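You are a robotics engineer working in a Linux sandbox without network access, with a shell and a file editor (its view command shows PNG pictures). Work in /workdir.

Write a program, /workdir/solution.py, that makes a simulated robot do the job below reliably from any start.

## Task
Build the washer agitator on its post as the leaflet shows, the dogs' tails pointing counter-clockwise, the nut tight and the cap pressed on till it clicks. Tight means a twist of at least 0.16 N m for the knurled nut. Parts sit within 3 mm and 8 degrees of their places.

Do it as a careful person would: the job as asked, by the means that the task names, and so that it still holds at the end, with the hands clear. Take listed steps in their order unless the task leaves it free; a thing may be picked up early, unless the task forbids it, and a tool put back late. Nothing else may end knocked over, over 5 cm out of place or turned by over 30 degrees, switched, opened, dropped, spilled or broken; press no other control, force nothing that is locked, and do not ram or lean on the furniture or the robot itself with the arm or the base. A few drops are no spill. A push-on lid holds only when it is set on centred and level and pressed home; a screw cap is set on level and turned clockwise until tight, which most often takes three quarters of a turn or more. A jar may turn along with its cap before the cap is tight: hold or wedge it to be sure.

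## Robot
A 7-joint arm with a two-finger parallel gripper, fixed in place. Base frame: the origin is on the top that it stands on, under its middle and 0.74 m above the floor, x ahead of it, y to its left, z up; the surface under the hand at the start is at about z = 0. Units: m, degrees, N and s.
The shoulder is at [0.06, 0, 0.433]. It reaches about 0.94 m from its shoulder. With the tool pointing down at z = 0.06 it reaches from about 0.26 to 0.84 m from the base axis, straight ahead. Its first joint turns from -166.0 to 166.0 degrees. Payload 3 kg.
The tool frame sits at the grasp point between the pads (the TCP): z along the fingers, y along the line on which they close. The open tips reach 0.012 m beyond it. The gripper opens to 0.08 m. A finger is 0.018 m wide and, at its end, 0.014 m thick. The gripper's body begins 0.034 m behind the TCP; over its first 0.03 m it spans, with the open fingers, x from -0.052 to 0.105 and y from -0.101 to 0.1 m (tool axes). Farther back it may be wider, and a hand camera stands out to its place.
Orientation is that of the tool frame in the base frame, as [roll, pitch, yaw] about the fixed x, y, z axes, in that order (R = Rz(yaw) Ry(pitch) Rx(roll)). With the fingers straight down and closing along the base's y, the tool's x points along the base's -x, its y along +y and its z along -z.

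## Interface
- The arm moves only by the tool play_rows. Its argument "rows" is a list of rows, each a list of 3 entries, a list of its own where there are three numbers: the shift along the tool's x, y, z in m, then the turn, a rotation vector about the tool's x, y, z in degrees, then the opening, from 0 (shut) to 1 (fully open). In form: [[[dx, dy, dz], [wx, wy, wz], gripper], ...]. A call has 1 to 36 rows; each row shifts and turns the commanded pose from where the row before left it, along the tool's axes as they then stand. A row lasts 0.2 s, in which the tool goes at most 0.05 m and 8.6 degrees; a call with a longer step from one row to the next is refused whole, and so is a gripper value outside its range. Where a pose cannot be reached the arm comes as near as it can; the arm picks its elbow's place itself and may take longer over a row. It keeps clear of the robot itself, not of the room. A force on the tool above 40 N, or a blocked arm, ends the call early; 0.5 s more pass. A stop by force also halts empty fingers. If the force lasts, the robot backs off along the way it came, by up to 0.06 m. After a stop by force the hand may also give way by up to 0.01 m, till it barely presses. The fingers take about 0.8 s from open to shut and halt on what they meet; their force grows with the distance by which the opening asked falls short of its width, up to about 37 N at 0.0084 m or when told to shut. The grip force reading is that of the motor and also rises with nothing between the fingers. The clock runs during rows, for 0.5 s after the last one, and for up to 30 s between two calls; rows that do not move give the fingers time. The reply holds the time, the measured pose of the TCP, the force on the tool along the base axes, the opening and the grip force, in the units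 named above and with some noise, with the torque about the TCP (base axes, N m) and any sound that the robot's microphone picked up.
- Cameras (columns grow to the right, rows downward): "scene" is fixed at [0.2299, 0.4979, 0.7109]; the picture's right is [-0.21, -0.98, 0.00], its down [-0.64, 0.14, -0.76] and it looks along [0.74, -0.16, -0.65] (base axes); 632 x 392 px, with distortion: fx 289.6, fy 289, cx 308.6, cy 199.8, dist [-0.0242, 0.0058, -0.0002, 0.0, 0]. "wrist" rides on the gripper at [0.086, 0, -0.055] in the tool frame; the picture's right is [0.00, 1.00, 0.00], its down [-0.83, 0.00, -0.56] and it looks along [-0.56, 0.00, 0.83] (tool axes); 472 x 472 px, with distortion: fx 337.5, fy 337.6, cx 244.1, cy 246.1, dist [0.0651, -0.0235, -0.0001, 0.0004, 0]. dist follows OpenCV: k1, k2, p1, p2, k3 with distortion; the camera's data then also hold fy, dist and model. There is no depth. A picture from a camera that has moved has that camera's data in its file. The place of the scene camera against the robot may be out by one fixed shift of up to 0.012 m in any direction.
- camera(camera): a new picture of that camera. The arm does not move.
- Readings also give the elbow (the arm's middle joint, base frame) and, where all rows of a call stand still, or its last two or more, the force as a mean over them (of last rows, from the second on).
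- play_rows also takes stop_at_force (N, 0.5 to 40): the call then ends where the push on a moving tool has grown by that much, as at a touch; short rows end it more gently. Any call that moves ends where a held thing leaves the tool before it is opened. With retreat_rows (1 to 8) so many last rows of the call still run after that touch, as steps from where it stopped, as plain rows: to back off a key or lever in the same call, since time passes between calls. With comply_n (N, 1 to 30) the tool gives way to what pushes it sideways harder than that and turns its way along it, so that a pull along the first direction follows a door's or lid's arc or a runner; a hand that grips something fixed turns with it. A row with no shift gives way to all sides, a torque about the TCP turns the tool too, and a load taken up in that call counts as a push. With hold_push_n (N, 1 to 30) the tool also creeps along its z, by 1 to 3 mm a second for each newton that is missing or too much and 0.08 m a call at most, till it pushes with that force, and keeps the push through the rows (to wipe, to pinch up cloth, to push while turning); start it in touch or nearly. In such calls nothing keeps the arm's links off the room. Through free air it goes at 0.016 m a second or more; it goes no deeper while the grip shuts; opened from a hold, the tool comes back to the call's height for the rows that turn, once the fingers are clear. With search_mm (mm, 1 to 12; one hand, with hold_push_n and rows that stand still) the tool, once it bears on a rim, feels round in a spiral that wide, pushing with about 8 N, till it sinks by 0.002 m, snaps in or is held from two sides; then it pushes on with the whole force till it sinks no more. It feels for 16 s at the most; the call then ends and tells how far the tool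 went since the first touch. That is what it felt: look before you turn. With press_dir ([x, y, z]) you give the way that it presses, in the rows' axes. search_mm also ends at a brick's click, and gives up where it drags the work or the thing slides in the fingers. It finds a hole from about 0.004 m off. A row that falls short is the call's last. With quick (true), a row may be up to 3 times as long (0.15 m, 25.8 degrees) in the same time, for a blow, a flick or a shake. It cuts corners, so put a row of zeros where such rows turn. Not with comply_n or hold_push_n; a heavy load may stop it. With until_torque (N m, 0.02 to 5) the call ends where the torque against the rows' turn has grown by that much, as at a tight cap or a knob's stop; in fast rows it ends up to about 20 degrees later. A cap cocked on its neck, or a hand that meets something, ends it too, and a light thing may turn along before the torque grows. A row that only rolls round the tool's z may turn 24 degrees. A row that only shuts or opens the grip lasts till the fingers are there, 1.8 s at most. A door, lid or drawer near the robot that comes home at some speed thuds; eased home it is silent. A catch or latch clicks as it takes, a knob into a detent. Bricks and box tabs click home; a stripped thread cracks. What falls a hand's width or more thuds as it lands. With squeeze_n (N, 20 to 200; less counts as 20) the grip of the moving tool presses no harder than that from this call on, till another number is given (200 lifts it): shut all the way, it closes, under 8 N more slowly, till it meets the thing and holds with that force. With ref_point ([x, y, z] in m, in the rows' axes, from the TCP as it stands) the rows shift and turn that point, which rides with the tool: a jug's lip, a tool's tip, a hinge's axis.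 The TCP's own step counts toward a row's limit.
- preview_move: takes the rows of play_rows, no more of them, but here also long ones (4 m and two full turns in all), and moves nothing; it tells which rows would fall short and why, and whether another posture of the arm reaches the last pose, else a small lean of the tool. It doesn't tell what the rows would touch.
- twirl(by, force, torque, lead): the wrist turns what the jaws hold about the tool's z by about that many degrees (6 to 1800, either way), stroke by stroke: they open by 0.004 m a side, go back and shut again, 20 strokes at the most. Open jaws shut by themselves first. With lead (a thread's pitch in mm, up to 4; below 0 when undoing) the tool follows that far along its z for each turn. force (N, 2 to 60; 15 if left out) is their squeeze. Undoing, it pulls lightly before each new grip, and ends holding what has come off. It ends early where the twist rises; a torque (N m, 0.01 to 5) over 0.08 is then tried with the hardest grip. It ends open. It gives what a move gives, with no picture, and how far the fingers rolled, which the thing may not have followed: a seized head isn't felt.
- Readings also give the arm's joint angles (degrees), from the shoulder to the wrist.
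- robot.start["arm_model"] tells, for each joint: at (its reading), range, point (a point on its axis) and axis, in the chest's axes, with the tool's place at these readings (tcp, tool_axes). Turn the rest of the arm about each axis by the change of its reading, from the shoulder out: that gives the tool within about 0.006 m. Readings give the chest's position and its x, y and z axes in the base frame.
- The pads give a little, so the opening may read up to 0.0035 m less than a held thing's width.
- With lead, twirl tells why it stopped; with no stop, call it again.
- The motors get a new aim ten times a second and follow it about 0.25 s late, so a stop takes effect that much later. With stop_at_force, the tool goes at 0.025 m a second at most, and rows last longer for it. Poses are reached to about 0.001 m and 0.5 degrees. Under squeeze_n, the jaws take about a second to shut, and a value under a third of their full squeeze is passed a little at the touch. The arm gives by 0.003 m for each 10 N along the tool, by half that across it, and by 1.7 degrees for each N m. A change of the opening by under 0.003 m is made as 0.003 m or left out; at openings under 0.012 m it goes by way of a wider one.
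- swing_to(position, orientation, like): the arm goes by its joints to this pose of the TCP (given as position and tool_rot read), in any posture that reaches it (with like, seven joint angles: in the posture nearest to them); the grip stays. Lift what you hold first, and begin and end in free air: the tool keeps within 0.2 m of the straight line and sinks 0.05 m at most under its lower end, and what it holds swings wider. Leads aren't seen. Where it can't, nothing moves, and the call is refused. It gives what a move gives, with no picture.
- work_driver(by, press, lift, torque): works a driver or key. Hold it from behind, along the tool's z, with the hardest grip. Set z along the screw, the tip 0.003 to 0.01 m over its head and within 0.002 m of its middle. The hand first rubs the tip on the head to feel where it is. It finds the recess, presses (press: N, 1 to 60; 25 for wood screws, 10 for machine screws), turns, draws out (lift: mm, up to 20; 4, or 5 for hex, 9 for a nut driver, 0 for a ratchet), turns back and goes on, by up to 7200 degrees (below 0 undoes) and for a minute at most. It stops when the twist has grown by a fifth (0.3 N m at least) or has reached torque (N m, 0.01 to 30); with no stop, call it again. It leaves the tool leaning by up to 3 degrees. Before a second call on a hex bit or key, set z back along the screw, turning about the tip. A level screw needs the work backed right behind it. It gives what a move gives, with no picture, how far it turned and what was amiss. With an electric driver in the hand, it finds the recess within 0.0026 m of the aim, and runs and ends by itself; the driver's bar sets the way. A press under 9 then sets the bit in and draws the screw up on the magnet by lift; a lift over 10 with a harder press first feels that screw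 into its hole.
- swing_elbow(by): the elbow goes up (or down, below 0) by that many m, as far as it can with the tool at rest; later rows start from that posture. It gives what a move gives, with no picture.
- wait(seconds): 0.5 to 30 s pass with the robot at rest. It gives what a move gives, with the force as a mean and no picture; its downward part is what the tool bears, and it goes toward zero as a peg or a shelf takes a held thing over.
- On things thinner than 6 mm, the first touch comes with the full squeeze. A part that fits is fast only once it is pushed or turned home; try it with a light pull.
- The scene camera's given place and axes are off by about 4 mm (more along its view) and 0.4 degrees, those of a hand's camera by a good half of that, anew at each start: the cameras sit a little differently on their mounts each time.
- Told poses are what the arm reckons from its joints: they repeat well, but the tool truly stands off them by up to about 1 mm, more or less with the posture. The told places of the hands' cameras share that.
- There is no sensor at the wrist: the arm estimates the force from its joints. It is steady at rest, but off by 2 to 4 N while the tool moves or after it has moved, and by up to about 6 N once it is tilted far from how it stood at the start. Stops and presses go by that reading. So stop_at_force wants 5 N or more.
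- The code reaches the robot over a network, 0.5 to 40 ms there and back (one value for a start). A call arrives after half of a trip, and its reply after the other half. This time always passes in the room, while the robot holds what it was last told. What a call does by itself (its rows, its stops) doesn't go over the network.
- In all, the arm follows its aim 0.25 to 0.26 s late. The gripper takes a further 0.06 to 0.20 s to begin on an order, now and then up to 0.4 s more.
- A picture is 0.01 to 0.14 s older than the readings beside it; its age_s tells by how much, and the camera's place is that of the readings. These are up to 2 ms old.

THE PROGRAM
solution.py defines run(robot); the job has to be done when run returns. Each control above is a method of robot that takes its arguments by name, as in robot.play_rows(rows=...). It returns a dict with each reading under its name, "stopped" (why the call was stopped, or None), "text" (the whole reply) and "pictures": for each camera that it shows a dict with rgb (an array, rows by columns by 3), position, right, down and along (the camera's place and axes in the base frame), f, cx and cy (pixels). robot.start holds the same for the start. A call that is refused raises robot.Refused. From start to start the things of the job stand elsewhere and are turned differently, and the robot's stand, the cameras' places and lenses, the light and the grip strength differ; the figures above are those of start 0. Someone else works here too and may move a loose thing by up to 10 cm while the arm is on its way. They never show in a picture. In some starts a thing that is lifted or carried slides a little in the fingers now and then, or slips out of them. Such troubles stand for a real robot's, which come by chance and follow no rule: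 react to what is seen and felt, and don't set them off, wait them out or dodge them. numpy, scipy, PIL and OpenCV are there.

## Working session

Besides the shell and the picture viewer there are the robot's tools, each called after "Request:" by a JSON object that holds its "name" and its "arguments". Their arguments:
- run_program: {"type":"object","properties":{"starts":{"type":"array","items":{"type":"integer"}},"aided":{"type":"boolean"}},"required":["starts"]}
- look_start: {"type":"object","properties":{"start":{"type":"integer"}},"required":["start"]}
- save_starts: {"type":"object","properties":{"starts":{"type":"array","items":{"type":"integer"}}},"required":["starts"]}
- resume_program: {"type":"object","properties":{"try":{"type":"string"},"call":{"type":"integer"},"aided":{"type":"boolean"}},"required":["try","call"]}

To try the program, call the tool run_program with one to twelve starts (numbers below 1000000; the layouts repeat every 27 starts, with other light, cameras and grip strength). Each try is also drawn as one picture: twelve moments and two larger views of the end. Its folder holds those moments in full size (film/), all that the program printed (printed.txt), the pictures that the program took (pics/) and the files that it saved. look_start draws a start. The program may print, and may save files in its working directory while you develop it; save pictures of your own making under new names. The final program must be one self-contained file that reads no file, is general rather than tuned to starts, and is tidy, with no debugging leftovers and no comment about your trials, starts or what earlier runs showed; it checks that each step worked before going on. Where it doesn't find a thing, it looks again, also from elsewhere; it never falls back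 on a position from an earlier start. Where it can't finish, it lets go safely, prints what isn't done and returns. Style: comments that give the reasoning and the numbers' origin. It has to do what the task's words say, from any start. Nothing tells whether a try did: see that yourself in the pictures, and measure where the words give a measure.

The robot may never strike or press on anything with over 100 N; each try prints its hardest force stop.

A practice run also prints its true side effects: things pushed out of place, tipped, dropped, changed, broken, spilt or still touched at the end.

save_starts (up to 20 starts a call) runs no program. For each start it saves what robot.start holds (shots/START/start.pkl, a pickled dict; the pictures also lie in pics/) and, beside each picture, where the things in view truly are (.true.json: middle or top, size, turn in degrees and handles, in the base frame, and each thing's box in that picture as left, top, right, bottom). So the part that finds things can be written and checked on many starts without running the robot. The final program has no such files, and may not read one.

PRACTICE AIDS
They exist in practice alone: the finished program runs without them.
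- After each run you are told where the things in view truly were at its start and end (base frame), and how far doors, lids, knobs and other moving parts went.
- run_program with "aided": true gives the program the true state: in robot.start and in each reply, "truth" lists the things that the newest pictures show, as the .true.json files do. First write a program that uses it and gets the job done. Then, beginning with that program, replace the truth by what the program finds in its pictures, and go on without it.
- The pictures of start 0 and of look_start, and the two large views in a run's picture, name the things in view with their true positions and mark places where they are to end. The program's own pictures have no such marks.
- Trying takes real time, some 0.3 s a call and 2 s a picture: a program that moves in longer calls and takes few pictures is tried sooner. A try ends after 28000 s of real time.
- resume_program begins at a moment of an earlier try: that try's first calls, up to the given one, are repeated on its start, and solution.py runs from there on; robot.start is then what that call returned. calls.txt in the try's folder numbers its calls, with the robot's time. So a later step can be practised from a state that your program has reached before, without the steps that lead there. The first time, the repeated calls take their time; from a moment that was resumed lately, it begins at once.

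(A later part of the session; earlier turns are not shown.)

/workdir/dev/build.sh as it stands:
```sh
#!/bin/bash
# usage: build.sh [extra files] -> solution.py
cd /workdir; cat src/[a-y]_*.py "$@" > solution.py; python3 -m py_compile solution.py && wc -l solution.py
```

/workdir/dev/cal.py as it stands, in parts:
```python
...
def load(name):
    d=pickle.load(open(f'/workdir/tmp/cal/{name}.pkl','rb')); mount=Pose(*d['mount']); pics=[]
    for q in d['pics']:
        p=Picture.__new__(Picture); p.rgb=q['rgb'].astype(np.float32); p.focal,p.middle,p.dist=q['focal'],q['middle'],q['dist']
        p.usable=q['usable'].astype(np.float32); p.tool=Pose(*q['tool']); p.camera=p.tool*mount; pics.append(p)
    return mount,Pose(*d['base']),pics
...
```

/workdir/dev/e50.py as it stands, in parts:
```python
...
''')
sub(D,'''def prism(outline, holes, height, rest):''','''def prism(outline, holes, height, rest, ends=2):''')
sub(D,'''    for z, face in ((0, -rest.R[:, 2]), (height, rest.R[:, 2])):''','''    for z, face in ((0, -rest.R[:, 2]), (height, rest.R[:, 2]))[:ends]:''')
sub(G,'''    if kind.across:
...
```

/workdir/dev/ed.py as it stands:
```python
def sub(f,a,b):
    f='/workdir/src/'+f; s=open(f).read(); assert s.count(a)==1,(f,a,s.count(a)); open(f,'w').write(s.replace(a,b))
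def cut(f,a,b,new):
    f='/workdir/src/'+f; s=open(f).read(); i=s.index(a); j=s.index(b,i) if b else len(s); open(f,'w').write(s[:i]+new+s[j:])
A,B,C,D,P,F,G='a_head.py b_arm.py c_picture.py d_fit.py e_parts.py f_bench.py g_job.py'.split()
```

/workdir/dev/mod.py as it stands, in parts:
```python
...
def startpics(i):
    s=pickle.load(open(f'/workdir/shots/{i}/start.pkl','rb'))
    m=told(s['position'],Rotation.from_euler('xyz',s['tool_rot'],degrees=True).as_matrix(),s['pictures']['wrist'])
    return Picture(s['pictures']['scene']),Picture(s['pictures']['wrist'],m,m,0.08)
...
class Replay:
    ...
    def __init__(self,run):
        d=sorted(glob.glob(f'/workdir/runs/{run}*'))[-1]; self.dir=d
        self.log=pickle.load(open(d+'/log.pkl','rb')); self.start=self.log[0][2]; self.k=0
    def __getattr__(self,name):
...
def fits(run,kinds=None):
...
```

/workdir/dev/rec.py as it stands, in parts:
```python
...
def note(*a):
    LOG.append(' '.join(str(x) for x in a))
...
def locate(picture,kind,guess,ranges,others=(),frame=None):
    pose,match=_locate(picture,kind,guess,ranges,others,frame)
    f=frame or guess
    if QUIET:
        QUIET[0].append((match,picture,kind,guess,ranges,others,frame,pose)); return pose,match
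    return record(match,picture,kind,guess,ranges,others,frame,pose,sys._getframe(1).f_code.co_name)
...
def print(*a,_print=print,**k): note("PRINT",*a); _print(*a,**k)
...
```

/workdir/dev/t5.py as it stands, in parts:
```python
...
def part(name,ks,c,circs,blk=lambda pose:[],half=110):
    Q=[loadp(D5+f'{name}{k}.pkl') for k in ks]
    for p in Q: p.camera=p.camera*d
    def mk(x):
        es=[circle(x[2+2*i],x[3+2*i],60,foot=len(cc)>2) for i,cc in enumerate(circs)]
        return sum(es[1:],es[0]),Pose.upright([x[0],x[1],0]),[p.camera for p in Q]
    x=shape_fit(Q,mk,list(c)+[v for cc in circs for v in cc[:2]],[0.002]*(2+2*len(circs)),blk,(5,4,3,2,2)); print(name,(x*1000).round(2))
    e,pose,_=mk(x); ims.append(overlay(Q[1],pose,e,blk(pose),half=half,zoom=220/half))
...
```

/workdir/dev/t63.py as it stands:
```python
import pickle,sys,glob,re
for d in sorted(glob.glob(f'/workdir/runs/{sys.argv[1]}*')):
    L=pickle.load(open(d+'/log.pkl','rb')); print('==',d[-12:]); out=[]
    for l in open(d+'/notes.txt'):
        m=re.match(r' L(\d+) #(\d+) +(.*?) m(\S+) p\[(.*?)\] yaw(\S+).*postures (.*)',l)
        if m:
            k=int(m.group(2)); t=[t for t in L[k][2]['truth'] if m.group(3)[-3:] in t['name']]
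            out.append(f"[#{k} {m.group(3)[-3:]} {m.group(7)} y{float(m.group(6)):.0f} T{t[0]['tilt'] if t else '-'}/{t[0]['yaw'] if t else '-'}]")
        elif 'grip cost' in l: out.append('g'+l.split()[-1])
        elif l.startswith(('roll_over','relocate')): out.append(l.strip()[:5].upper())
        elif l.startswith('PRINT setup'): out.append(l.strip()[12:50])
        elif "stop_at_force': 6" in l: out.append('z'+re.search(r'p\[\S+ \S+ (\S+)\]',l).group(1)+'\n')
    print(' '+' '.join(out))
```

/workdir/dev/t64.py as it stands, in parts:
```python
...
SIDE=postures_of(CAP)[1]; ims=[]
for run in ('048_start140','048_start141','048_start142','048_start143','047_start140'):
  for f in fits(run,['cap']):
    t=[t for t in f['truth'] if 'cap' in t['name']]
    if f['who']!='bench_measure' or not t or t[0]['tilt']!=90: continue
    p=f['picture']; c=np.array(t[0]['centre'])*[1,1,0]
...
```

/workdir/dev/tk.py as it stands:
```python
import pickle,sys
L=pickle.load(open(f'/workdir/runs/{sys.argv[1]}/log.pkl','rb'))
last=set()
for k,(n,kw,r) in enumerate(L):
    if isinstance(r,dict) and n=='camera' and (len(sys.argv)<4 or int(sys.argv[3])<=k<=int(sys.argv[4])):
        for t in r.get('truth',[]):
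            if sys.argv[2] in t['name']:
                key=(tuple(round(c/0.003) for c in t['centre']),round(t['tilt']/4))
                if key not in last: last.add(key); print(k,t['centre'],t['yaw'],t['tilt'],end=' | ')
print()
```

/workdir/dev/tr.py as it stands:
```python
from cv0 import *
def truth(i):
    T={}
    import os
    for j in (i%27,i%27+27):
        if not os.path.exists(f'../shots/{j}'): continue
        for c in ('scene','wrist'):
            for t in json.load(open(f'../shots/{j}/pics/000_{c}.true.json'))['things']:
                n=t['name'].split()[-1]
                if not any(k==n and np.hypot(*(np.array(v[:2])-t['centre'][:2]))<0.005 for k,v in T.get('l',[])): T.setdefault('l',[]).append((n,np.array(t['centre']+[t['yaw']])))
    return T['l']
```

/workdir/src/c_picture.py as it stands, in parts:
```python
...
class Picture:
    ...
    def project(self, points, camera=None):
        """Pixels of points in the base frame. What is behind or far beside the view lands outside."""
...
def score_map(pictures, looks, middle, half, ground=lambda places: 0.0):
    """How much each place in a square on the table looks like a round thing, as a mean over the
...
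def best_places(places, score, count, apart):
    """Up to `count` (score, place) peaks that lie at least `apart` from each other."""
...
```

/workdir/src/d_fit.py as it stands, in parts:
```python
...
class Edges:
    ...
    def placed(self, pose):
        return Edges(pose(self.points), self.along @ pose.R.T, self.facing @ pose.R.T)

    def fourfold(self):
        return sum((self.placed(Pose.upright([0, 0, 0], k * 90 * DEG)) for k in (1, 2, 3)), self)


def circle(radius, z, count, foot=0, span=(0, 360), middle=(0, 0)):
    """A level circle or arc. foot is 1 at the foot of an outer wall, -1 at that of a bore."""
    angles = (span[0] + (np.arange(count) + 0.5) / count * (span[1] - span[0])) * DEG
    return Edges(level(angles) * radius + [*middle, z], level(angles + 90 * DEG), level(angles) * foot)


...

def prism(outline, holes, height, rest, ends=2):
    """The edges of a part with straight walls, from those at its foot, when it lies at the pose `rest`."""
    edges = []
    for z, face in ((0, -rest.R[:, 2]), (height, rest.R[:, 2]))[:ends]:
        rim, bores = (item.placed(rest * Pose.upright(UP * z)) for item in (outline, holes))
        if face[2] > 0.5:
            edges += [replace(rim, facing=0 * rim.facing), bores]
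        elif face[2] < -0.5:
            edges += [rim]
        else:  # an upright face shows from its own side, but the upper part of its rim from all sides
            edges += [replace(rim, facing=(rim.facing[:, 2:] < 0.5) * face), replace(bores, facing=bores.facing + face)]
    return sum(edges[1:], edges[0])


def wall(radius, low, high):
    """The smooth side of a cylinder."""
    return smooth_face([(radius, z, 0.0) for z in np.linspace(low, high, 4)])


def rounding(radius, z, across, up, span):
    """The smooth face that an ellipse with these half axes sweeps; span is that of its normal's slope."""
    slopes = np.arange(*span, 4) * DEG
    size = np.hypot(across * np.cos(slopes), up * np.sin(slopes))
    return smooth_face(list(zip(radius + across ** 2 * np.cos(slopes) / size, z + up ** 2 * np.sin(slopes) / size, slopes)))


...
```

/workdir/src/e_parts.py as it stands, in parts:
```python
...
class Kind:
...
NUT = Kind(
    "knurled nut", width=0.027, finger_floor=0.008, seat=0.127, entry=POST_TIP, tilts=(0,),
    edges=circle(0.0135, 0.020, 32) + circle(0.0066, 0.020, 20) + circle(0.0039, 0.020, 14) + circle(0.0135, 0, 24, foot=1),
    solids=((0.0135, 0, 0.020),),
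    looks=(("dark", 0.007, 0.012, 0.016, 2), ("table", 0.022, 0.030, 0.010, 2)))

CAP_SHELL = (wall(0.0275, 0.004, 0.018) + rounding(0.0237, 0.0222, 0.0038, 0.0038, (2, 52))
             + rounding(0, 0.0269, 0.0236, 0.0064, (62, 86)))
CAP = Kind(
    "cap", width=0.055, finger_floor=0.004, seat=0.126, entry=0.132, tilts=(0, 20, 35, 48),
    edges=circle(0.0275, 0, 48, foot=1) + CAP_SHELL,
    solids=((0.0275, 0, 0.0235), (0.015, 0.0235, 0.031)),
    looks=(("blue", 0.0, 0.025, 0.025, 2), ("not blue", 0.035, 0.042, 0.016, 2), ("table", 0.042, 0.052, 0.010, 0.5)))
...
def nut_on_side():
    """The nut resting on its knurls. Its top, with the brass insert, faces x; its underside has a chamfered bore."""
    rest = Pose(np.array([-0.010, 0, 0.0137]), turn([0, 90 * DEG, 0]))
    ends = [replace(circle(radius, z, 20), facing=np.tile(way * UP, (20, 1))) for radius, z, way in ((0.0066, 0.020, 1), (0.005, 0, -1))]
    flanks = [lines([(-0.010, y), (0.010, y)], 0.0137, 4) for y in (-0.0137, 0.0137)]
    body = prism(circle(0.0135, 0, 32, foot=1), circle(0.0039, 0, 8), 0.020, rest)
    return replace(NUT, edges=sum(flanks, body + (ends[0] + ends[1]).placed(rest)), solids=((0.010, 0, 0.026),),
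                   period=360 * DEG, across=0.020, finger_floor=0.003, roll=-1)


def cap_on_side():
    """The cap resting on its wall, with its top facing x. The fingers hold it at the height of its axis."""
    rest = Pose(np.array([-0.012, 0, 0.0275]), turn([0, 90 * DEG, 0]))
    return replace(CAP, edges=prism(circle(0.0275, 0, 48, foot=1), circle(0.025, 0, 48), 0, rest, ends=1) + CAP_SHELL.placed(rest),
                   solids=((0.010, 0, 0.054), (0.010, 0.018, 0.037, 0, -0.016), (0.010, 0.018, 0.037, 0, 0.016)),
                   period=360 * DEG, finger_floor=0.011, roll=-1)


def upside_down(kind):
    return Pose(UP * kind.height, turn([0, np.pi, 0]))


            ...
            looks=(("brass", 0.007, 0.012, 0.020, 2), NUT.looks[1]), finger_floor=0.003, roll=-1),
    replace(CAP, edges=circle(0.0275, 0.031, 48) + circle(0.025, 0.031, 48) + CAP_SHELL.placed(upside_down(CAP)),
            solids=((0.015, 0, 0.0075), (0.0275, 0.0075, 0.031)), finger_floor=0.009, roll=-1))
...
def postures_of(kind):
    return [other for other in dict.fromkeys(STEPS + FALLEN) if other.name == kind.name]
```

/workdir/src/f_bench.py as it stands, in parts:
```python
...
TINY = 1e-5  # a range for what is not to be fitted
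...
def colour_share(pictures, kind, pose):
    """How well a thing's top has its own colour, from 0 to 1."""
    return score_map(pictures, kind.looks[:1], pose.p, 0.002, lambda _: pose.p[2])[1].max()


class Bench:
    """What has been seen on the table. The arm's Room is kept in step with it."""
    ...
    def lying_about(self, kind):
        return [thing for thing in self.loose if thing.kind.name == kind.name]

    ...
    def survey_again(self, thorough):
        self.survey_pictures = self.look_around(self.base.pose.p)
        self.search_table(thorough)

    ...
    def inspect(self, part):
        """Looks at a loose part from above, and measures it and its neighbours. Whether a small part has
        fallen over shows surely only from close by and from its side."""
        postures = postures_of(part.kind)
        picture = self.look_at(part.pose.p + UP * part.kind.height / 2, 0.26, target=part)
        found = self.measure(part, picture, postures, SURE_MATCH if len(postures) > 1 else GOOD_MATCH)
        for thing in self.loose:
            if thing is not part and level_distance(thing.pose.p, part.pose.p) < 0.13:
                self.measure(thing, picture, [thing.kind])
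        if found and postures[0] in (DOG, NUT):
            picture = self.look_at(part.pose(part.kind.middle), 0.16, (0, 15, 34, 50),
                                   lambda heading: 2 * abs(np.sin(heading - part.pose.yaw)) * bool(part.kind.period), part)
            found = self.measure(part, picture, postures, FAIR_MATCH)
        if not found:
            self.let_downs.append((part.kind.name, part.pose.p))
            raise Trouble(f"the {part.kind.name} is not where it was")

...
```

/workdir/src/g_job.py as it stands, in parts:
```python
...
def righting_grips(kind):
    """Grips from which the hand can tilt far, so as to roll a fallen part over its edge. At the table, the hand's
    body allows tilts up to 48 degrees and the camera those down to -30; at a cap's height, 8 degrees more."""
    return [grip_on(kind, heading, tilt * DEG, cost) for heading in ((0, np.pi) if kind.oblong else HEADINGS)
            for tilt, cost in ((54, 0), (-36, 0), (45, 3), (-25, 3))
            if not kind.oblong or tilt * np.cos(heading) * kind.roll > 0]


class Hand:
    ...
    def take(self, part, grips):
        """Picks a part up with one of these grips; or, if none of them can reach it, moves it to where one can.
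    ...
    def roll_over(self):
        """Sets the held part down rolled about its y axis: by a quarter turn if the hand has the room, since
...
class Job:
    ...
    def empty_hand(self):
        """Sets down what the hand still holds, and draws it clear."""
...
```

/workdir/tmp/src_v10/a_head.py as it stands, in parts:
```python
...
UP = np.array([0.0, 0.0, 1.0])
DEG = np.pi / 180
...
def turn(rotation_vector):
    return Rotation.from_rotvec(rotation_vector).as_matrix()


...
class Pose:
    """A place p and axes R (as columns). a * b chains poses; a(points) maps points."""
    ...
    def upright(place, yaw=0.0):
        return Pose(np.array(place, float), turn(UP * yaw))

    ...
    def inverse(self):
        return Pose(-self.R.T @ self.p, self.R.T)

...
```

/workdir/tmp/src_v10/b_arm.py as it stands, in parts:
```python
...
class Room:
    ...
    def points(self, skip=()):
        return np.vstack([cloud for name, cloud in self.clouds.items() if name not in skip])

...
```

View /workdir/tmp/m.png

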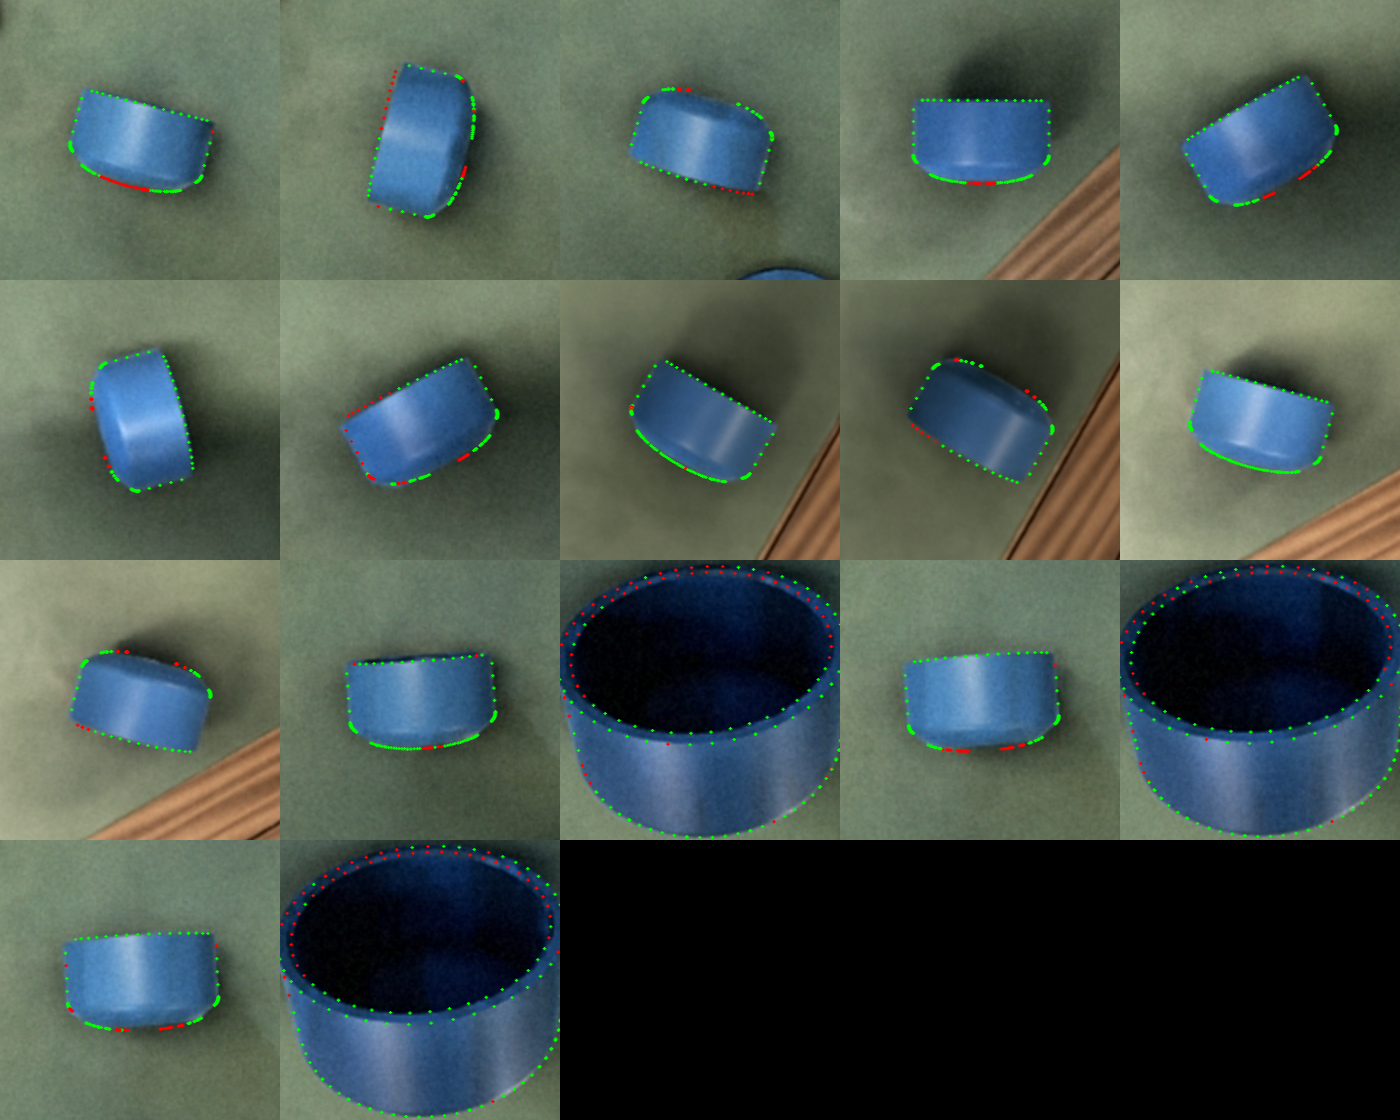

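```bash
cd /workdir/dev; cat > t65.py <<'E'
from mod import *
rest = Pose(np.array([-0.012, 0, 0.0275]), turn([0, 90 * DEG, 0]))
S0=postures_of(CAP)[1]
rim=prism(circle(0.0275, 0, 48, foot=1), circle(0.025, 0, 48), 0, rest, ends=1)
V={'all':S0,'nodome':replace(S0,edges=rim+CAP_SHELL[CAP_SHELL.points[:,2]<0.027].placed(rest))}
FS=[]
for run in ('048_start140','048_start141','048_start142','048_start143','047_start140'):
  for f in fits(run,['cap']):
    t=[t for t in f['truth'] if 'cap' in t['name']]
    if f['who']=='bench_measure' and t and f['picture'].camera.p[2]>0.2: FS.append((f,t[0]))
for name,S in V.items():
  for tilt in (90,0,180):
    out=[]
    for f,t in FS:
        if t['tilt']!=tilt: continue
        p=f['picture']; c=np.array(t['centre'])*[1,1,0]
        (v,place),=best_places(*score_map([p],CAP.looks,c,0.025),1,0.03)
        res=[locate(p,S,Pose.upright(place,y*DEG),(0.007,0.007,TINY,TINY,TINY,25*DEG)) for y in range(0,360,45)]
        pose,m=max(res,key=lambda r:r[1]); out.append(f"{m:.2f}"+(f"({pose.inverse()(c)[0]*1000:.0f})" if tilt==90 else ''))
    print(name,tilt,*out)
E
python3 t65.py
```

```text
all 90 0.77(3) 0.79(5) 0.78(5) 0.87(4) 0.70(6) 0.77(4) 0.77(4) 0.88(4) 0.79(3) 1.00(3) 0.70(4) 0.86(3) 0.73(3) 0.83(5)
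all 0 0.59 0.74 0.68 0.62 0.71 0.67
all 180 0.70 0.62 0.57 0.62
nodome 90 0.98(3) 0.98(4) 0.91(4) 1.00(3) 1.00(4) 0.98(4) 0.98(4) 0.92(4) 1.00(3) 1.00(3) 1.00(4) 0.96(3) 0.98(3) 1.00(4)
nodome 0 0.66 0.54 0.58 0.55 0.81 0.54
nodome 180 0.80 0.75 0.82 0.84
```

```bash
cd /workdir/dev; cat > t66.py <<'E'
from mod import *
rest = Pose(np.array([-0.012, 0, 0.0275]), turn([0, 90 * DEG, 0]))
U,S0,D0=postures_of(CAP)
rim=prism(circle(0.0275, 0, 48, foot=1), circle(0.025, 0, 48), 0, rest, ends=1)
S1=replace(S0,edges=rim+CAP_SHELL[CAP_SHELL.points[:,2]<0.027].placed(rest))
N,NS,ND=postures_of(NUT)
R=[];RN=[]
for d in sorted(glob.glob('/workdir/runs/04[0-5]_*')):
  for f in fits(d.split('/')[-1],['cap','knurled nut']):
    t=[t for t in f['truth'] if f['kind'].name in t['name']]
    if f['who']!='bench_measure' or not t or t[0]['tilt']>5: continue
    p=f['picture']; c=np.array(t[0]['centre'])*[1,1,0]
    if np.abs(p.project(c)-240).max()>40: continue
    ks=(U,S0,S1,D0) if f['kind'] is CAP else (N,NS,ND)
    (v,place),=best_places(*score_map([p],ks[0].looks,c,0.025),1,0.03); row=[]
    for k in ks:
        sp,tw=(0.007,25*DEG) if k.period else (0.025,TINY)
        res=[locate(p,k,Pose.upright(place,y*DEG),(sp,sp,TINY,TINY,TINY,tw),f['others']) for y in (range(0,360,45) if k.period else [0])]
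        row.append(max(m+0.5*colour_share([p],k,q) for q,m in res))
    (R if f['kind'] is CAP else RN).append(row)
for X in (np.array(R),np.array(RN)):
    print(len(X),'upright merit lowest',np.sort(X[:,0])[:5].round(2))
    for j in range(1,X.shape[1]): print(' margin',j,np.sort(X[:,0]-X[:,j])[:8].round(2))
E
time python3 t66.py
```

```text
71 upright merit lowest [1.47 1.47 1.48 1.48 1.48]
 margin 1 [0.21 0.27 0.27 0.28 0.28 0.3  0.3  0.32]
 margin 2 [0.28 0.28 0.28 0.28 0.29 0.29 0.3  0.3 ]
 margin 3 [0.38 0.39 0.4  0.49 0.51 0.51 0.52 0.53]
133 upright merit lowest [0.93 1.21 1.21 1.21 1.22]
 margin 1 [0.2  0.22 0.22 0.23 0.23 0.24 0.24 0.25]
 margin 2 [0.22 0.54 0.58 0.59 0.61 0.62 0.62 0.64]
real	1m44.389s
user	1m43.334s
sys	0m3.206s
```

```bash
cd /workdir/dev; cat > e53.py <<'E'
from ed import *
sub(D,'''def prism(outline, holes, height, rest, ends=2):''','''def prism(outline, holes, height, rest):''')
sub(D,'''    for z, face in ((0, -rest.R[:, 2]), (height, rest.R[:, 2]))[:ends]:''','''    for z, face in ((0, -rest.R[:, 2]), (height, rest.R[:, 2])):''')
sub(D,'''    def fourfold(self):''','''    def shown_from(self, side):
        return replace(self, facing=np.tile(side, (len(self.points), 1)))

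    def fourfold(self):''')
cut(P,'CAP_SHELL = (','CAP = Kind(','''CAP_WALL = circle(0.0275, 0, 48, foot=1) + wall(0.0275, 0.004, 0.018) + rounding(0.0237, 0.0222, 0.0038, 0.0038, (2, 52))
CAP_MOUTH = (circle(0.0275, 0, 48) + circle(0.025, 0, 48)).shown_from(-UP)
''')
sub(P,'''    edges=circle(0.0275, 0, 48, foot=1) + CAP_SHELL,''','''    edges=CAP_WALL + rounding(0, 0.0269, 0.0236, 0.0064, (62, 86)),''')
sub(P,'''edges=prism(circle(0.0275, 0, 48, foot=1), circle(0.025, 0, 48), 0, rest, ends=1) + CAP_SHELL.placed(rest),
                   solids=((0.010, 0, 0.054), (0.010, 0.018, 0.037, 0, -0.016), (0.010, 0.018, 0.037, 0, 0.016)),
                   period=360 * DEG, finger_floor=0.011, roll=-1)''','''edges=(CAP_WALL + CAP_MOUTH).placed(rest), period=360 * DEG, finger_floor=0.011, roll=-1,
                   solids=((0.010, 0, 0.054), (0.010, 0.018, 0.037, 0, -0.016), (0.010, 0.018, 0.037, 0, 0.016)))''')
sub(P,'''edges=circle(0.0275, 0.031, 48) + circle(0.025, 0.031, 48) + CAP_SHELL.placed(upside_down(CAP)),''','''edges=(CAP_WALL + CAP_MOUTH).placed(upside_down(CAP)),''')
sub(P,'''    ends = [replace(circle(radius, z, 20), facing=np.tile(way * UP, (20, 1))) for radius, z, way in ((0.0066, 0.020, 1), (0.005, 0, -1))]
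''','''    ends = circle(0.0066, 0.020, 20).shown_from(UP) + circle(0.005, 0, 20).shown_from(-UP)
''')
sub(P,'''body + (ends[0] + ends[1]).placed(rest))''','''body + ends.placed(rest))''')
sub(P,'''Its top, with the brass insert, faces x; its underside has a chamfered bore."""''','''Its top, with a brass ring, faces x; its brass underside has a chamfered bore."""''')
sub(F,'''        """Looks at a loose part from above, and measures it and its neighbours. Whether a small part has
        fallen over shows surely only from close by and from its side."""''','''        """Looks at a loose part from above, and measures it and its neighbours. How a dog or the nut lies
        shows surely only from close by and from its side."""''')
E
python3 e53.py; cat > x_cap.py <<'E'


_sv=Bench.survey
JOB=[]
_ji=Job.__init__
def ji(self,robot): _ji(self,robot); JOB.append(self)
Job.__init__=ji
def tip(job,part,way):
    for _ in range(3):
        job.bench.inspect(part)
        k=replace(part.kind,roll=way)
        if part.kind is CAP: k=replace(k,finger_floor=0.007)
        if job.hand.take(part,righting_grips(k)):
            job.hand.roll_over(); return
_in=Job.install
def ins(self,kind,count,attempt):
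    if kind in (NUT,CAP) and not attempt:
        for way in (1,1):
            try: tip(self,self.bench.lying_about(kind)[0],way)
            except Trouble as t: print('setup',t); self.empty_hand(); self.bench.survey_again(False)
        note('SETUP DONE'); attempt=1
    return _in(self,kind,count,attempt)
Job.install=ins
E
./build.sh dev/rec.py dev/x_cap.py
```

```text
1956 solution.py
```

Request:
{"name": "run_program", "arguments": {"starts": [144,145,146,147,148,149], "aided": true}}

```text
start 144: the program ran to its end; ended at 1059 s after 566 calls; force stops 0; side effects: none; picture: runs/049_start144/film.png
truly, at the start (base frame, m): bearing ring middle [0.534, 0.205, 0.005], turned -126.0 degrees; ratchet cam middle [0.801, 0.076, 0.017], turned -113.0 degrees; ratchet dog middle [0.767, 0.198, 0.006], turned 138.0 degrees; ratchet dog middle [0.892, -0.056, 0.006], turned 51.0 degrees; ratchet dog middle [0.816, -0.045, 0.006], turned -55.0 degrees; ratchet dog middle [0.848, 0.18, 0.006], turned -9.0 degrees; dog keeper middle [0.686, 0.144, 0.008], turned -106.0 degrees; spiral auger middle [0.354, 0.058, 0.041], turned -32.0 degrees; knurled nut middle [0.436, -0.088, 0.01], turned -77.0 degrees; agitator cap middle [0.364, 0.198, 0.016], turned 86.0 degrees; leaflet middle [0.571, -0.28, 0.133], turned 179.0 degrees
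truly, at the end (base frame, m): spiral auger middle [0.536, 0.034, 0.091], turned -47.0 degrees; agitator cap middle [0.54, 0.03, 0.141], turned -12.0 degrees; leaflet middle [0.571, -0.28, 0.133], turned 179.0 degrees
Fitting the ratchet dog: the ratchet dog has slipped out of the fingers.
Fitting the ratchet dog: the ratchet dog has slid in the fingers.
The agitator is built.
calls 567 real 760 cpu 108

start 145: the program ran to its end; ended at 905 s after 499 calls; force stops 0; side effects: none; picture: runs/049_start145/film.png
truly, at the start (base frame, m): bearing ring middle [0.436, -0.444, 0.005], turned 121.0 degrees; ratchet cam middle [0.501, -0.107, 0.017], turned 50.0 degrees; ratchet dog middle [0.681, -0.425, 0.006], turned -15.0 degrees; ratchet dog middle [0.638, -0.27, 0.006], turned 31.0 degrees; ratchet dog middle [0.504, -0.397, 0.006], turned -147.0 degrees; ratchet dog middle [0.709, -0.326, 0.006], turned -171.0 degrees; dog keeper middle [0.574, -0.523, 0.008], turned -62.0 degrees; spiral auger middle [0.349, -0.075, 0.041], turned -117.0 degrees; knurled nut middle [0.259, 0.026, 0.01], turned 57.0 degrees; agitator cap middle [0.305, -0.352, 0.016], turned -99.0 degrees
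truly, at the end (base frame, m): spiral auger middle [0.442, -0.25, 0.091], turned -132.0 degrees; agitator cap middle [0.438, -0.254, 0.141], turned -28.0 degrees; leaflet middle [0.158, -0.46, 0.133], turned 137.0 degrees
Fitting the bearing ring: a move was cut short (the held thing left the tool; the commanded pose is now the measured one).
Fitting the dog keeper: the dog keeper has slid in the fingers.
setup the cap is not where it was
The agitator is built.
calls 500 real 630 cpu 83

start 146: the program ran to its end; ended at 1165 s after 641 calls; force stops 0; side effects: none; picture: runs/049_start146/film.png
truly, at the start (base frame, m): bearing ring middle [0.801, 0.208, 0.005], turned -174.0 degrees; ratchet cam middle [0.812, 0.087, 0.017], turned 10.0 degrees; ratchet dog middle [0.732, 0.289, 0.006], turned -131.0 degrees; ratchet dog middle [0.7, 0.147, 0.006], turned -180.0 degrees; ratchet dog middle [0.562, 0.268, 0.006], turned 45.0 degrees; ratchet dog middle [0.664, 0.283, 0.006], turned 96.0 degrees; dog keeper middle [0.587, 0.004, 0.008], turned -165.0 degrees; spiral auger middle [0.362, 0.094, 0.041], turned -177.0 degrees; knurled nut middle [0.274, 0.254, 0.01], turned 58.0 degrees; agitator cap middle [0.353, 0.243, 0.016], turned -93.0 degrees; leaflet middle [0.5, -0.17, 0.133], turned -178.0 degrees
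truly, at the end (base frame, m): spiral auger middle [0.496, 0.129, 0.091], turned 165.0 degrees; agitator cap middle [0.49, 0.13, 0.141], turned 49.0 degrees; leaflet middle [0.5, -0.17, 0.133], turned -178.0 degrees
Fitting the ratchet cam: the ratchet cam has slid in the fingers.
Fitting the ratchet dog: the ratchet dog is not where it was.
Fitting the dog keeper: a move was cut short (stopped in row 5: the held thing left the tool; the commanded pose is now the measured one).
Fitting the knurled nut: the knurled nut is not where it was.
Fitting the knurled nut: the knurled nut is not where it was.
Fitting the knurled nut: the knurled nut is not where it was.
The agitator is built.
calls 642 real 808 cpu 126

start 147: the program ran to its end; ended at 993 s after 531 calls; force stops 0; side effects: none; picture: runs/049_start147/film.png
truly, at the start (base frame, m): bearing ring middle [0.598, 0.068, 0.005], turned 109.0 degrees; ratchet cam middle [0.523, -0.131, 0.017], turned -95.0 degrees; ratchet dog middle [0.397, 0.149, 0.006], turned -8.0 degrees; ratchet dog middle [0.604, 0.138, 0.006], turned 69.0 degrees; ratchet dog middle [0.59, -0.021, 0.006], turned -57.0 degrees; ratchet dog middle [0.71, 0.162, 0.006], turned -109.0 degrees; dog keeper middle [0.767, -0.004, 0.008], turned 38.0 degrees; spiral auger middle [0.205, 0.011, 0.041], turned -16.0 degrees; knurled nut middle [0.34, 0.08, 0.01], turned 112.0 degrees; agitator cap middle [0.33, 0.174, 0.016], turned 149.0 degrees; leaflet middle [0.429, -0.299, 0.133], turned -180.0 degrees
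truly, at the end (base frame, m): spiral auger middle [0.434, 0.031, 0.091], turned -22.0 degrees; agitator cap middle [0.44, 0.029, 0.141], turned -166.0 degrees; leaflet middle [0.429, -0.299, 0.133], turned -180.0 degrees
Fitting the bearing ring: the bearing ring is not where it was.
setup the knurled nut is not where it was
setup the cap can't be made out in the hand
The agitator is built.
calls 532 real 724 cpu 100

start 148: the program ran to its end; ended at 845 s after 522 calls; force stops 0; side effects: none; picture: runs/049_start148/film.png
truly, at the start (base frame, m): bearing ring middle [0.783, 0.082, 0.005], turned 82.0 degrees; ratchet cam middle [0.637, 0.079, 0.017], turned -59.0 degrees; ratchet dog middle [0.488, 0.182, 0.006], turned -67.0 degrees; ratchet dog middle [0.789, -0.001, 0.006], turned 124.0 degrees; ratchet dog middle [0.733, 0.196, 0.006], turned 37.0 degrees; ratchet dog middle [0.772, -0.119, 0.006], turned -128.0 degrees; dog keeper middle [0.648, -0.062, 0.008], turned -48.0 degrees; spiral auger middle [0.3, 0.05, 0.041], turned -78.0 degrees; knurled nut middle [0.319, -0.126, 0.01], turned -50.0 degrees; agitator cap middle [0.173, 0.098, 0.016], turned 67.0 degrees
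truly, at the end (base frame, m): spiral auger middle [0.49, -0.014, 0.091], turned -93.0 degrees; knurled nut middle [0.588, 0.219, 0.014], turned 95.0 degrees; agitator cap middle [0.173, 0.098, 0.016], turned 67.0 degrees
setup the knurled nut is not where it was
Fitting the knurled nut: the fingers did not close on the knurled nut.
Fitting the knurled nut: the knurled nut is not where it was.
Fitting the knurled nut: the knurled nut is not where it was.
Fitting the knurled nut: the knurled nut is not where it was.
Fitting the knurled nut: the knurled nut is not where it was.
Fitting the knurled nut: the knurled nut is not where it was.
Fitting the knurled nut: the fingers did not close on the knurled nut.
Fitting the knurled nut: the knurled nut is not where it was.
Stopped: fitting the knurled nut failed 8 times. Not done: knurled nut, cap.
calls 523 real 613 cpu 123

start 149: the program ran to its end; ended at 999 s after 563 calls; force stops 0; side effects: none; picture: runs/049_start149/film.png
truly, at the start (base frame, m): bearing ring middle [0.729, 0.149, 0.005], turned -31.0 degrees; ratchet cam middle [0.341, 0.107, 0.017], turned 71.0 degrees; ratchet dog middle [0.855, 0.055, 0.006], turned 45.0 degrees; ratchet dog middle [0.596, 0.169, 0.006], turned -68.0 degrees; ratchet dog middle [0.768, 0.066, 0.006], turned 174.0 degrees; ratchet dog middle [0.637, -0.048, 0.006], turned -98.0 degrees; dog keeper middle [0.559, -0.129, 0.008], turned 109.0 degrees; spiral auger middle [0.31, -0.079, 0.041], turned -35.0 degrees; knurled nut middle [0.254, 0.203, 0.01], turned -2.0 degrees; agitator cap middle [0.632, 0.069, 0.016], turned -127.0 degrees
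truly, at the end (base frame, m): spiral auger middle [0.484, 0.032, 0.091], turned -19.0 degrees; agitator cap middle [0.49, 0.03, 0.141], turned 72.0 degrees; leaflet middle [0.388, -0.32, 0.133], turned 175.0 degrees
Fitting the ratchet cam: a move was cut short (stopped in row 7: the held thing left the tool; the commanded pose is now the measured one).
Fitting the ratchet dog: the ratchet dog has not stayed in its place.
setup a move was cut short (stopped in row 6: the held thing left the tool; the commanded pose is now the measured one)
The agitator is built.
calls 564 real 723 cpu 90
```

```bash
cd /workdir/dev; python3 t63.py 049_start14[4-7] | grep -v "dog" | cut -c1-420; echo; n=$(grep -n "^install knurled" ../runs/049_start148/notes.txt | head -1 | cut -d: -f1); tail -n +$n ../runs/049_start148/notes.txt | grep "postures\|PRINT\|grip cost\|parts\|^ L.*nut m" | grep -v "p\[4[89].* 1[2-5][0-9]\.[0-9]\]" | cut -c1-150 | head -50
```

```text
== 049_start144
 g44 z66.8
 g44 z93.7
 z93.6
 z15.9
 g44 z97.0
 g35 z126.4
 [#360 nut 0.94 0.64 0.71 y0 T0/-77.0] [#363 nut 0.86 0.51 0.60 y0 T0/-77.0] g-36 ROLL_ z17.9
 [#382 nut 0.50 0.85 0.50 y-31 T90/-29.0] [#384 nut 0.39 0.83 0.39 y64 T90/-29.0] g45 ROLL_ z15.6
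 [#419 nut 0.88 0.56 0.69 y0 T0/59.0] [#421 nut 0.89 0.41 0.66 y0 T0/59.0] g-0 z155.9
 [#451 cap 1.00 0.55 0.34 y-0 T0/86.0] g54 ROLL_ z26.9
 [#468 cap 0.37 1.00 0.27 y-90 T90/180.0] g45 ROLL_ z23.4
 [#505 cap 0.76 0.75 1.00 y0 T180/-83.0] g-36 ROLL_ z27.3
 [#522 cap 0.29 1.00 0.33 y-91 T90/180.0] g-25 ROLL_ z19.4
 [#540 cap 0.99 0.62 0.64 y0 T0/33.0] g0 z144.2

== 049_start145
 g44 g44 z93.6
 g44 g44 z97.8
 g35 z127.2
 [#269 nut 0.86 0.36 0.64 y-0 T0/57.0] [#271 nut 0.91 0.51 0.49 y-0 T0/57.0] g54 ROLL_ z17.9
 [#288 nut 0.47 0.99 0.52 y-91 T90/180.0] [#290 nut 0.41 0.79 0.50 y-173 T90/180.0] g45 ROLL_ z15.7
 [#327 nut 0.69 0.56 0.73 y-0 T180/-145.0] [#329 nut 0.61 0.45 0.94 y0 T180/-145.0] g-25 ROLL_ z21.2
 [#344 nut 0.47 0.82 0.48 y57 T90/148.0] [#346 nut 0.49 0.82 0.58 y-122 T90/148.0] g-25 ROLL_ z17.8
 [#363 nut 0.74 0.57 0.58 y0 T0/120.0] [#365 nut 0.92 0.50 0.61 y-0 T0/120.0] g-0 z160.1
 [#394 cap 1.00 0.67 0.44 y0 T0/-99.0] g-36 the cap is not where it was [#419 cap 1.00 0.79 0.39 y0 T0/-99.0] g-25 ROLL_ z32.1
 [#456 cap 0.23 1.00 0.18 y62 T90/-28.0] g54 ROLL_ z16.2
 [#473 cap 1.00 0.69 0.66 y0 T0/-88.0] g-0 z144.9

== 049_start146
 g44 z67.1
 g44 z41.8
 g44 z94.0
 g44 g44 z97.8
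 g35 z131.0
 [#323 nut 0.85 0.57 0.54 y-0 T0/58.0] [#325 nut 0.99 0.38 0.66 y0 T0/58.0] g54 ROLL_ z17.8
 [#344 nut 0.47 0.93 0.44 y150 T90/61.0] [#346 nut 0.41 0.72 0.41 y-29 T90/61.0] g-25 ROLL_ z16.3
 [#383 nut 0.35 0.44 0.35 y-82 T180/-31.0] [#405 nut 0.39 0.46 0.39 y90 T180/-31.0] [#427 nut 0.21 0.41 0.20 y35 T180/-31.0] [#459 nut 0.52 0.49 1.00 y-0 T180/-31.0] [#461 nut 0.66 0.40 0.98 y-0 T180/-31.0] g-25 ROLL_ z20.7
 [#476 nut 0.50 0.81 0.40 y-148 T90/-150.0] [#478 nut 0.42 0.82 0.35 y119 T90/-150.0] g45 ROLL_ z17.1
 [#495 nut 0.78 0.47 0.73 y0 T0/-121.0] [#497 nut 0.92 0.47 0.64 y0 T0/-121.0] g-0 z156.2
 [#527 cap 1.00 0.60 0.40 y-0 T0/-93.0] g54 ROLL_ z27.9
 [#544 cap 0.21 1.00 0.18 y28 T90/118.0] g54 ROLL_ z21.7
 [#581 cap 0.67 0.78 1.00 y0 T180/172.0] g54 ROLL_ z27.1
 [#598 cap 0.36 1.00 0.35 y150 T90/-120.0] g54 ROLL_ z16.9
 [#615 cap 1.00 0.40 0.61 y0 T0/49.0] g-0 z145.4

== 049_start147
 g44 g44 z67.5
 g44 z93.9
 z94.3
 g44 z98.1
 g48 z127.9
 [#307 nut 0.84 0.62 0.57 y-0 T0/112.0] [#310 nut 0.97 0.55 0.52 y0 T0/112.0] g-36 the knurled nut is not where it was [#335 nut 0.88 0.57 0.51 y-0 T0/112.0] [#338 nut 0.97 0.55 0.46 y0 T0/112.0] g45 ROLL_ z20.4
 [#375 nut 0.54 0.79 0.53 y-89 T90/-88.0] [#377 nut 0.32 0.83 0.39 y0 T90/-88.0] g-25 ROLL_ z15.9
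 [#392 nut 0.94 0.58 0.68 y-0 T0/64.0] [#394 nut 0.95 0.51 0.61 y0 T0/64.0] g0 z156.2
 [#423 cap 1.00 0.57 0.36 y0 T0/149.0] g54 ROLL_ z27.1
 [#440 cap 0.21 1.00 0.31 y-31 T90/-120.0] g45 the cap can't be made out in the hand z27.8
 [#490 cap 0.30 1.00 0.26 y-30 T90/-121.0] g-36 ROLL_ z15.8
 [#505 cap 1.00 0.64 0.59 y-0 T0/-150.0] g20 z147.0


  parts cap[191 93]  nut[-83 422]
 L146 #300 ed nut m0.64 p[-108.8 442.2 0.2] yaw-94.0 lean0.0 d[0.4 1.0 -0.0] r[-0.  0. -4.] postures 0.38 0.64 0.41
 L147 #302 ed nut m0.59 p[-86.4 433.4 0.2] yaw-0.0 lean0.0 d[-2.0 17.1 0.0] r[-0. -0. -0.] postures 0.59 0.47 0.49
  grip cost 0.2 heading -90 tilt 0
 L148 #305 ed nut m0.37 p[-85.9 437.0 0.2] yaw0.0 lean0.0 d[0.5 3.6 0.0] r[-0. -0.  0.]
 L149 #307 ed nut m0.65 p[-83.2 436.9 0.2] yaw-0.0 lean0.0 d[2.7 -0.1 -0.0] r[-0.  0. -0.]
PRINT Fitting the knurled nut: the fingers did not close on the knurled nut.
  parts cap[190 93]  nut[-82 427]
 L168 #331 ed nut m0.57 p[-107.6 434.1 0.2] yaw89.3 lean0.0 d[0.3 -6.4 -0.0] r[ 0.   0.  -0.7] postures 0.40 0.57 0.45
PRINT Fitting the knurled nut: the knurled nut is not where it was.
  parts cap[191 93]  nut[774 234]
 L187 #353 ed nut m0.61 p[800.2 239.6 0.2] yaw89.6 lean0.0 d[0.1 -4.6 0.0] r[ 0.   0.  -0.4] postures 0.34 0.61 0.36
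 L188 #355 ed nut m0.51 p[823.0 261.9 0.2] yaw-135.1 lean0.0 d[-0.1 -1.4 -0.0] r[ 0.  -0.  -0.1] postures 0.42 0.51 0.36
  grip cost 3.8 heading -135 tilt -25
 L189 #358 ed nut m0.46 p[821.6 260.7 0.2] yaw-139.5 lean0.0 d[1.8 -0.1 -0.0] r[ 0.  -0.  -4.4]
 L190 #360 ed nut m0.25 p[821.2 262.1 0.2] yaw-141.0 lean0.0 d[-0.6 -1.4 -0.0] r[ 0.   0.  -1.5]
PRINT Fitting the knurled nut: the knurled nut is not where it was.
  parts cap[191 93]  nut[774 234]
  parts cap[191 93]  nut[774 234]
  parts cap[191 93]  nut[902 235]
  parts cap[186 97]  nut[902 235]
  parts cap[186 97]  nut[902 235]
  parts cap[186 95]  nut[902 235]
 L209 #392 ed nut m0.58 p[924.5 254.2 0.2] yaw83.5 lean0.0 d[0.9 6.6 -0.0] r[-0.   0.  -6.5] postures 0.35 0.58 0.27
PRINT Fitting the knurled nut: the knurled nut is not where it was.
  parts cap[191 93]  nut[586 226]
 L228 #414 ed nut m0.93 p[587.9 221.8 0.2] yaw-179.6 lean0.0 d[1.1 -0.9 0.0] r[0.  0.  0.4] postures 0.47 0.93 0.47
 L229 #416 ed nut m0.68 p[582.0 218.8 0.2] yaw-90.2 lean0.0 d[5.4 -2.5 0.0] r[ 0.   0.  -0.2] postures 0.38 0.68 0.39
  grip cost 3.9 heading 90 tilt 45
 L230 #419 ed nut m0.34 p[584.3 217.7 0.2] yaw-89.3 lean0.0 d[1.1 2.4 0.0] r[-0. -0.  1.]
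PRINT Fitting the knurled nut: the knurled nut is not where it was.
  parts cap[191 93]  nut[587 226]
 L249 #442 ed nut m0.89 p[587.8 221.8 0.2] yaw0.2 lean0.0 d[0.9 0.1 0.0] r[-0.   0.   0.2] postures 0.47 0.89 0.52
 L250 #444 ed nut m0.67 p[563.5 247.8 0.2] yaw86.3 lean0.0 d[1.5 6.7 0.0] r[-0.   0.  -3.7] postures 0.49 0.67 0.61
  grip cost 4.9 heading 86 tilt 45
 L251 #447 ed nut m0.44 p[564.2 245.3 0.2] yaw-87.1 lean0.0 d[2.5 0.9 -0.0] r[-0.   0.   6.6]
 L252 #449 ed nut m0.30 p[563.9 249.0 0.2] yaw-88.0 lean0.0 d[-3.8 -0.2 -0.0] r[ 0.  -0.  -0.9]
PRINT Fitting the knurled nut: the knurled nut is not where it was.
  parts cap[190 93]  nut[775 234]
  parts cap[190 93]  nut[585 218]
  parts cap[190 93]  nut[-83 554]
  parts cap[186 98]  nut[-83 554]
  parts cap[186 98]  nut[-83 554]
  parts cap[186 97]  nut[-83 554]
 L271 #482 ed nut m0.65 p[-73.5 586.1 0.2] yaw-91.5 lean0.0 d[-0.2 6.0 0.0] r[-0.  -0.  -1.5] postures 0.34 0.65 0.44
 L272 #484 ed nut m0.53 p[-30.3 595.1 0.2] yaw-0.0 lean0.0 d[19.5 24.8 0.0] r[ 0. -0. -0.] postures 0.48 0.52 0.53
  grip cost 3.5 heading 60 tilt -25
 L273 #487 ed nut m0.44 p[-28.3 596.9 0.2] yaw0.0 lean0.0 d[2.0 1.8 -0.0] r[-0.  0.  0.]
 L274 #489 ed nut m0.38 p[-28.3 596.3 0.2] yaw0.0 lean0.0 d[-0.0 -0.7 0.0] r[ 0.  0. -0.]
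PRINT Fitting the knurled nut: the fingers did not close on the knurled nut.
```

```bash
cd /workdir/dev; cat > t67.py <<'E'
from mod import *
import sys
L=pickle.load(open(sorted(glob.glob(f'/workdir/runs/{sys.argv[1]}*'))[-1]+'/log.pkl','rb')); ims=[]
for k in map(int,sys.argv[2:]):
    im=np.array(L[k][2]['pictures']['wrist']['rgb']); im=cv2.resize(im,(350,350),interpolation=cv2.INTER_AREA)
    cv2.putText(im,f"#{k}",(4,18),0,0.6,(255,0,255),2); ims.append(im)
while len(ims)%4: ims.append(ims[0]*0)
cv2.imwrite('/workdir/tmp/m.png',np.vstack([np.hstack(ims[i:i+4]) for i in range(0,len(ims),4)])[:,:,::-1])
E
python3 t67.py 049_start148 300 302 353 414 416 442 444 482; python3 tk.py 049_start148 nut | cut -c1-400; python3 tk.py 049_start146 nut | cut -c1-600; grep -n "parts" ../runs/049_start146/notes.txt | tail -12 | cut -c1-80
```

```text
3 [0.319, -0.126, 0.01] -50.0 0 | 248 [0.348, -0.142, 0.046] -50.0 0 | 257 [0.588, 0.222, 0.014] 91.0 90 | 449 [0.588, 0.219, 0.014] 95.0 90 | 
3 [0.274, 0.254, 0.01] 58.0 0 | 335 [0.274, 0.287, 0.045] 59.0 0 | 344 [0.697, 0.117, 0.014] 61.0 90 | 354 [0.683, 0.126, 0.062] 61.0 90 | 366 [0.709, 0.182, 0.01] -31.0 180 | 469 [0.717, 0.167, 0.058] -31.0 180 | 476 [0.68, 0.291, 0.014] -150.0 90 | 486 [0.666, 0.315, 0.054] -150.0 90 | 495 [0.78, 0.079, 0.01] -121.0 0 | 505 [0.78, 0.079, 0.062] -121.0 0 | 509 [0.49, 0.13, 0.172] -151.0 0 | 512 [0.49, 0.13, 0.156] -151.0 0 | 515 [0.49, 0.13, 0.144] -151.0 0 | 525 [0.49, 0.13, 0.137] -151.0 0 | 
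200:  parts cap[353 243] eper[586 4]  dog[623 305]  dog[731 291] uger[368 99]  d
413:  parts cap[353 243] eper[594 10] uger[368 99]  nut[276 252]
563:  parts cap[353 243]  nut[426 75]
604:  parts cap[353 243]  nut[445 65]
645:  parts cap[353 243]  nut[424 97]
686:  parts cap[353 243]  nut[383 380]
688:  parts cap[353 243]  nut[702 183]
690:  parts cap[353 243]  nut[707 182]
692:  parts cap[353 243]  nut[707 182]
694:  parts cap[353 243]  nut[708 182]
696:  parts cap[353 243]  nut[708 182]
855:  parts cap[443 345]
```

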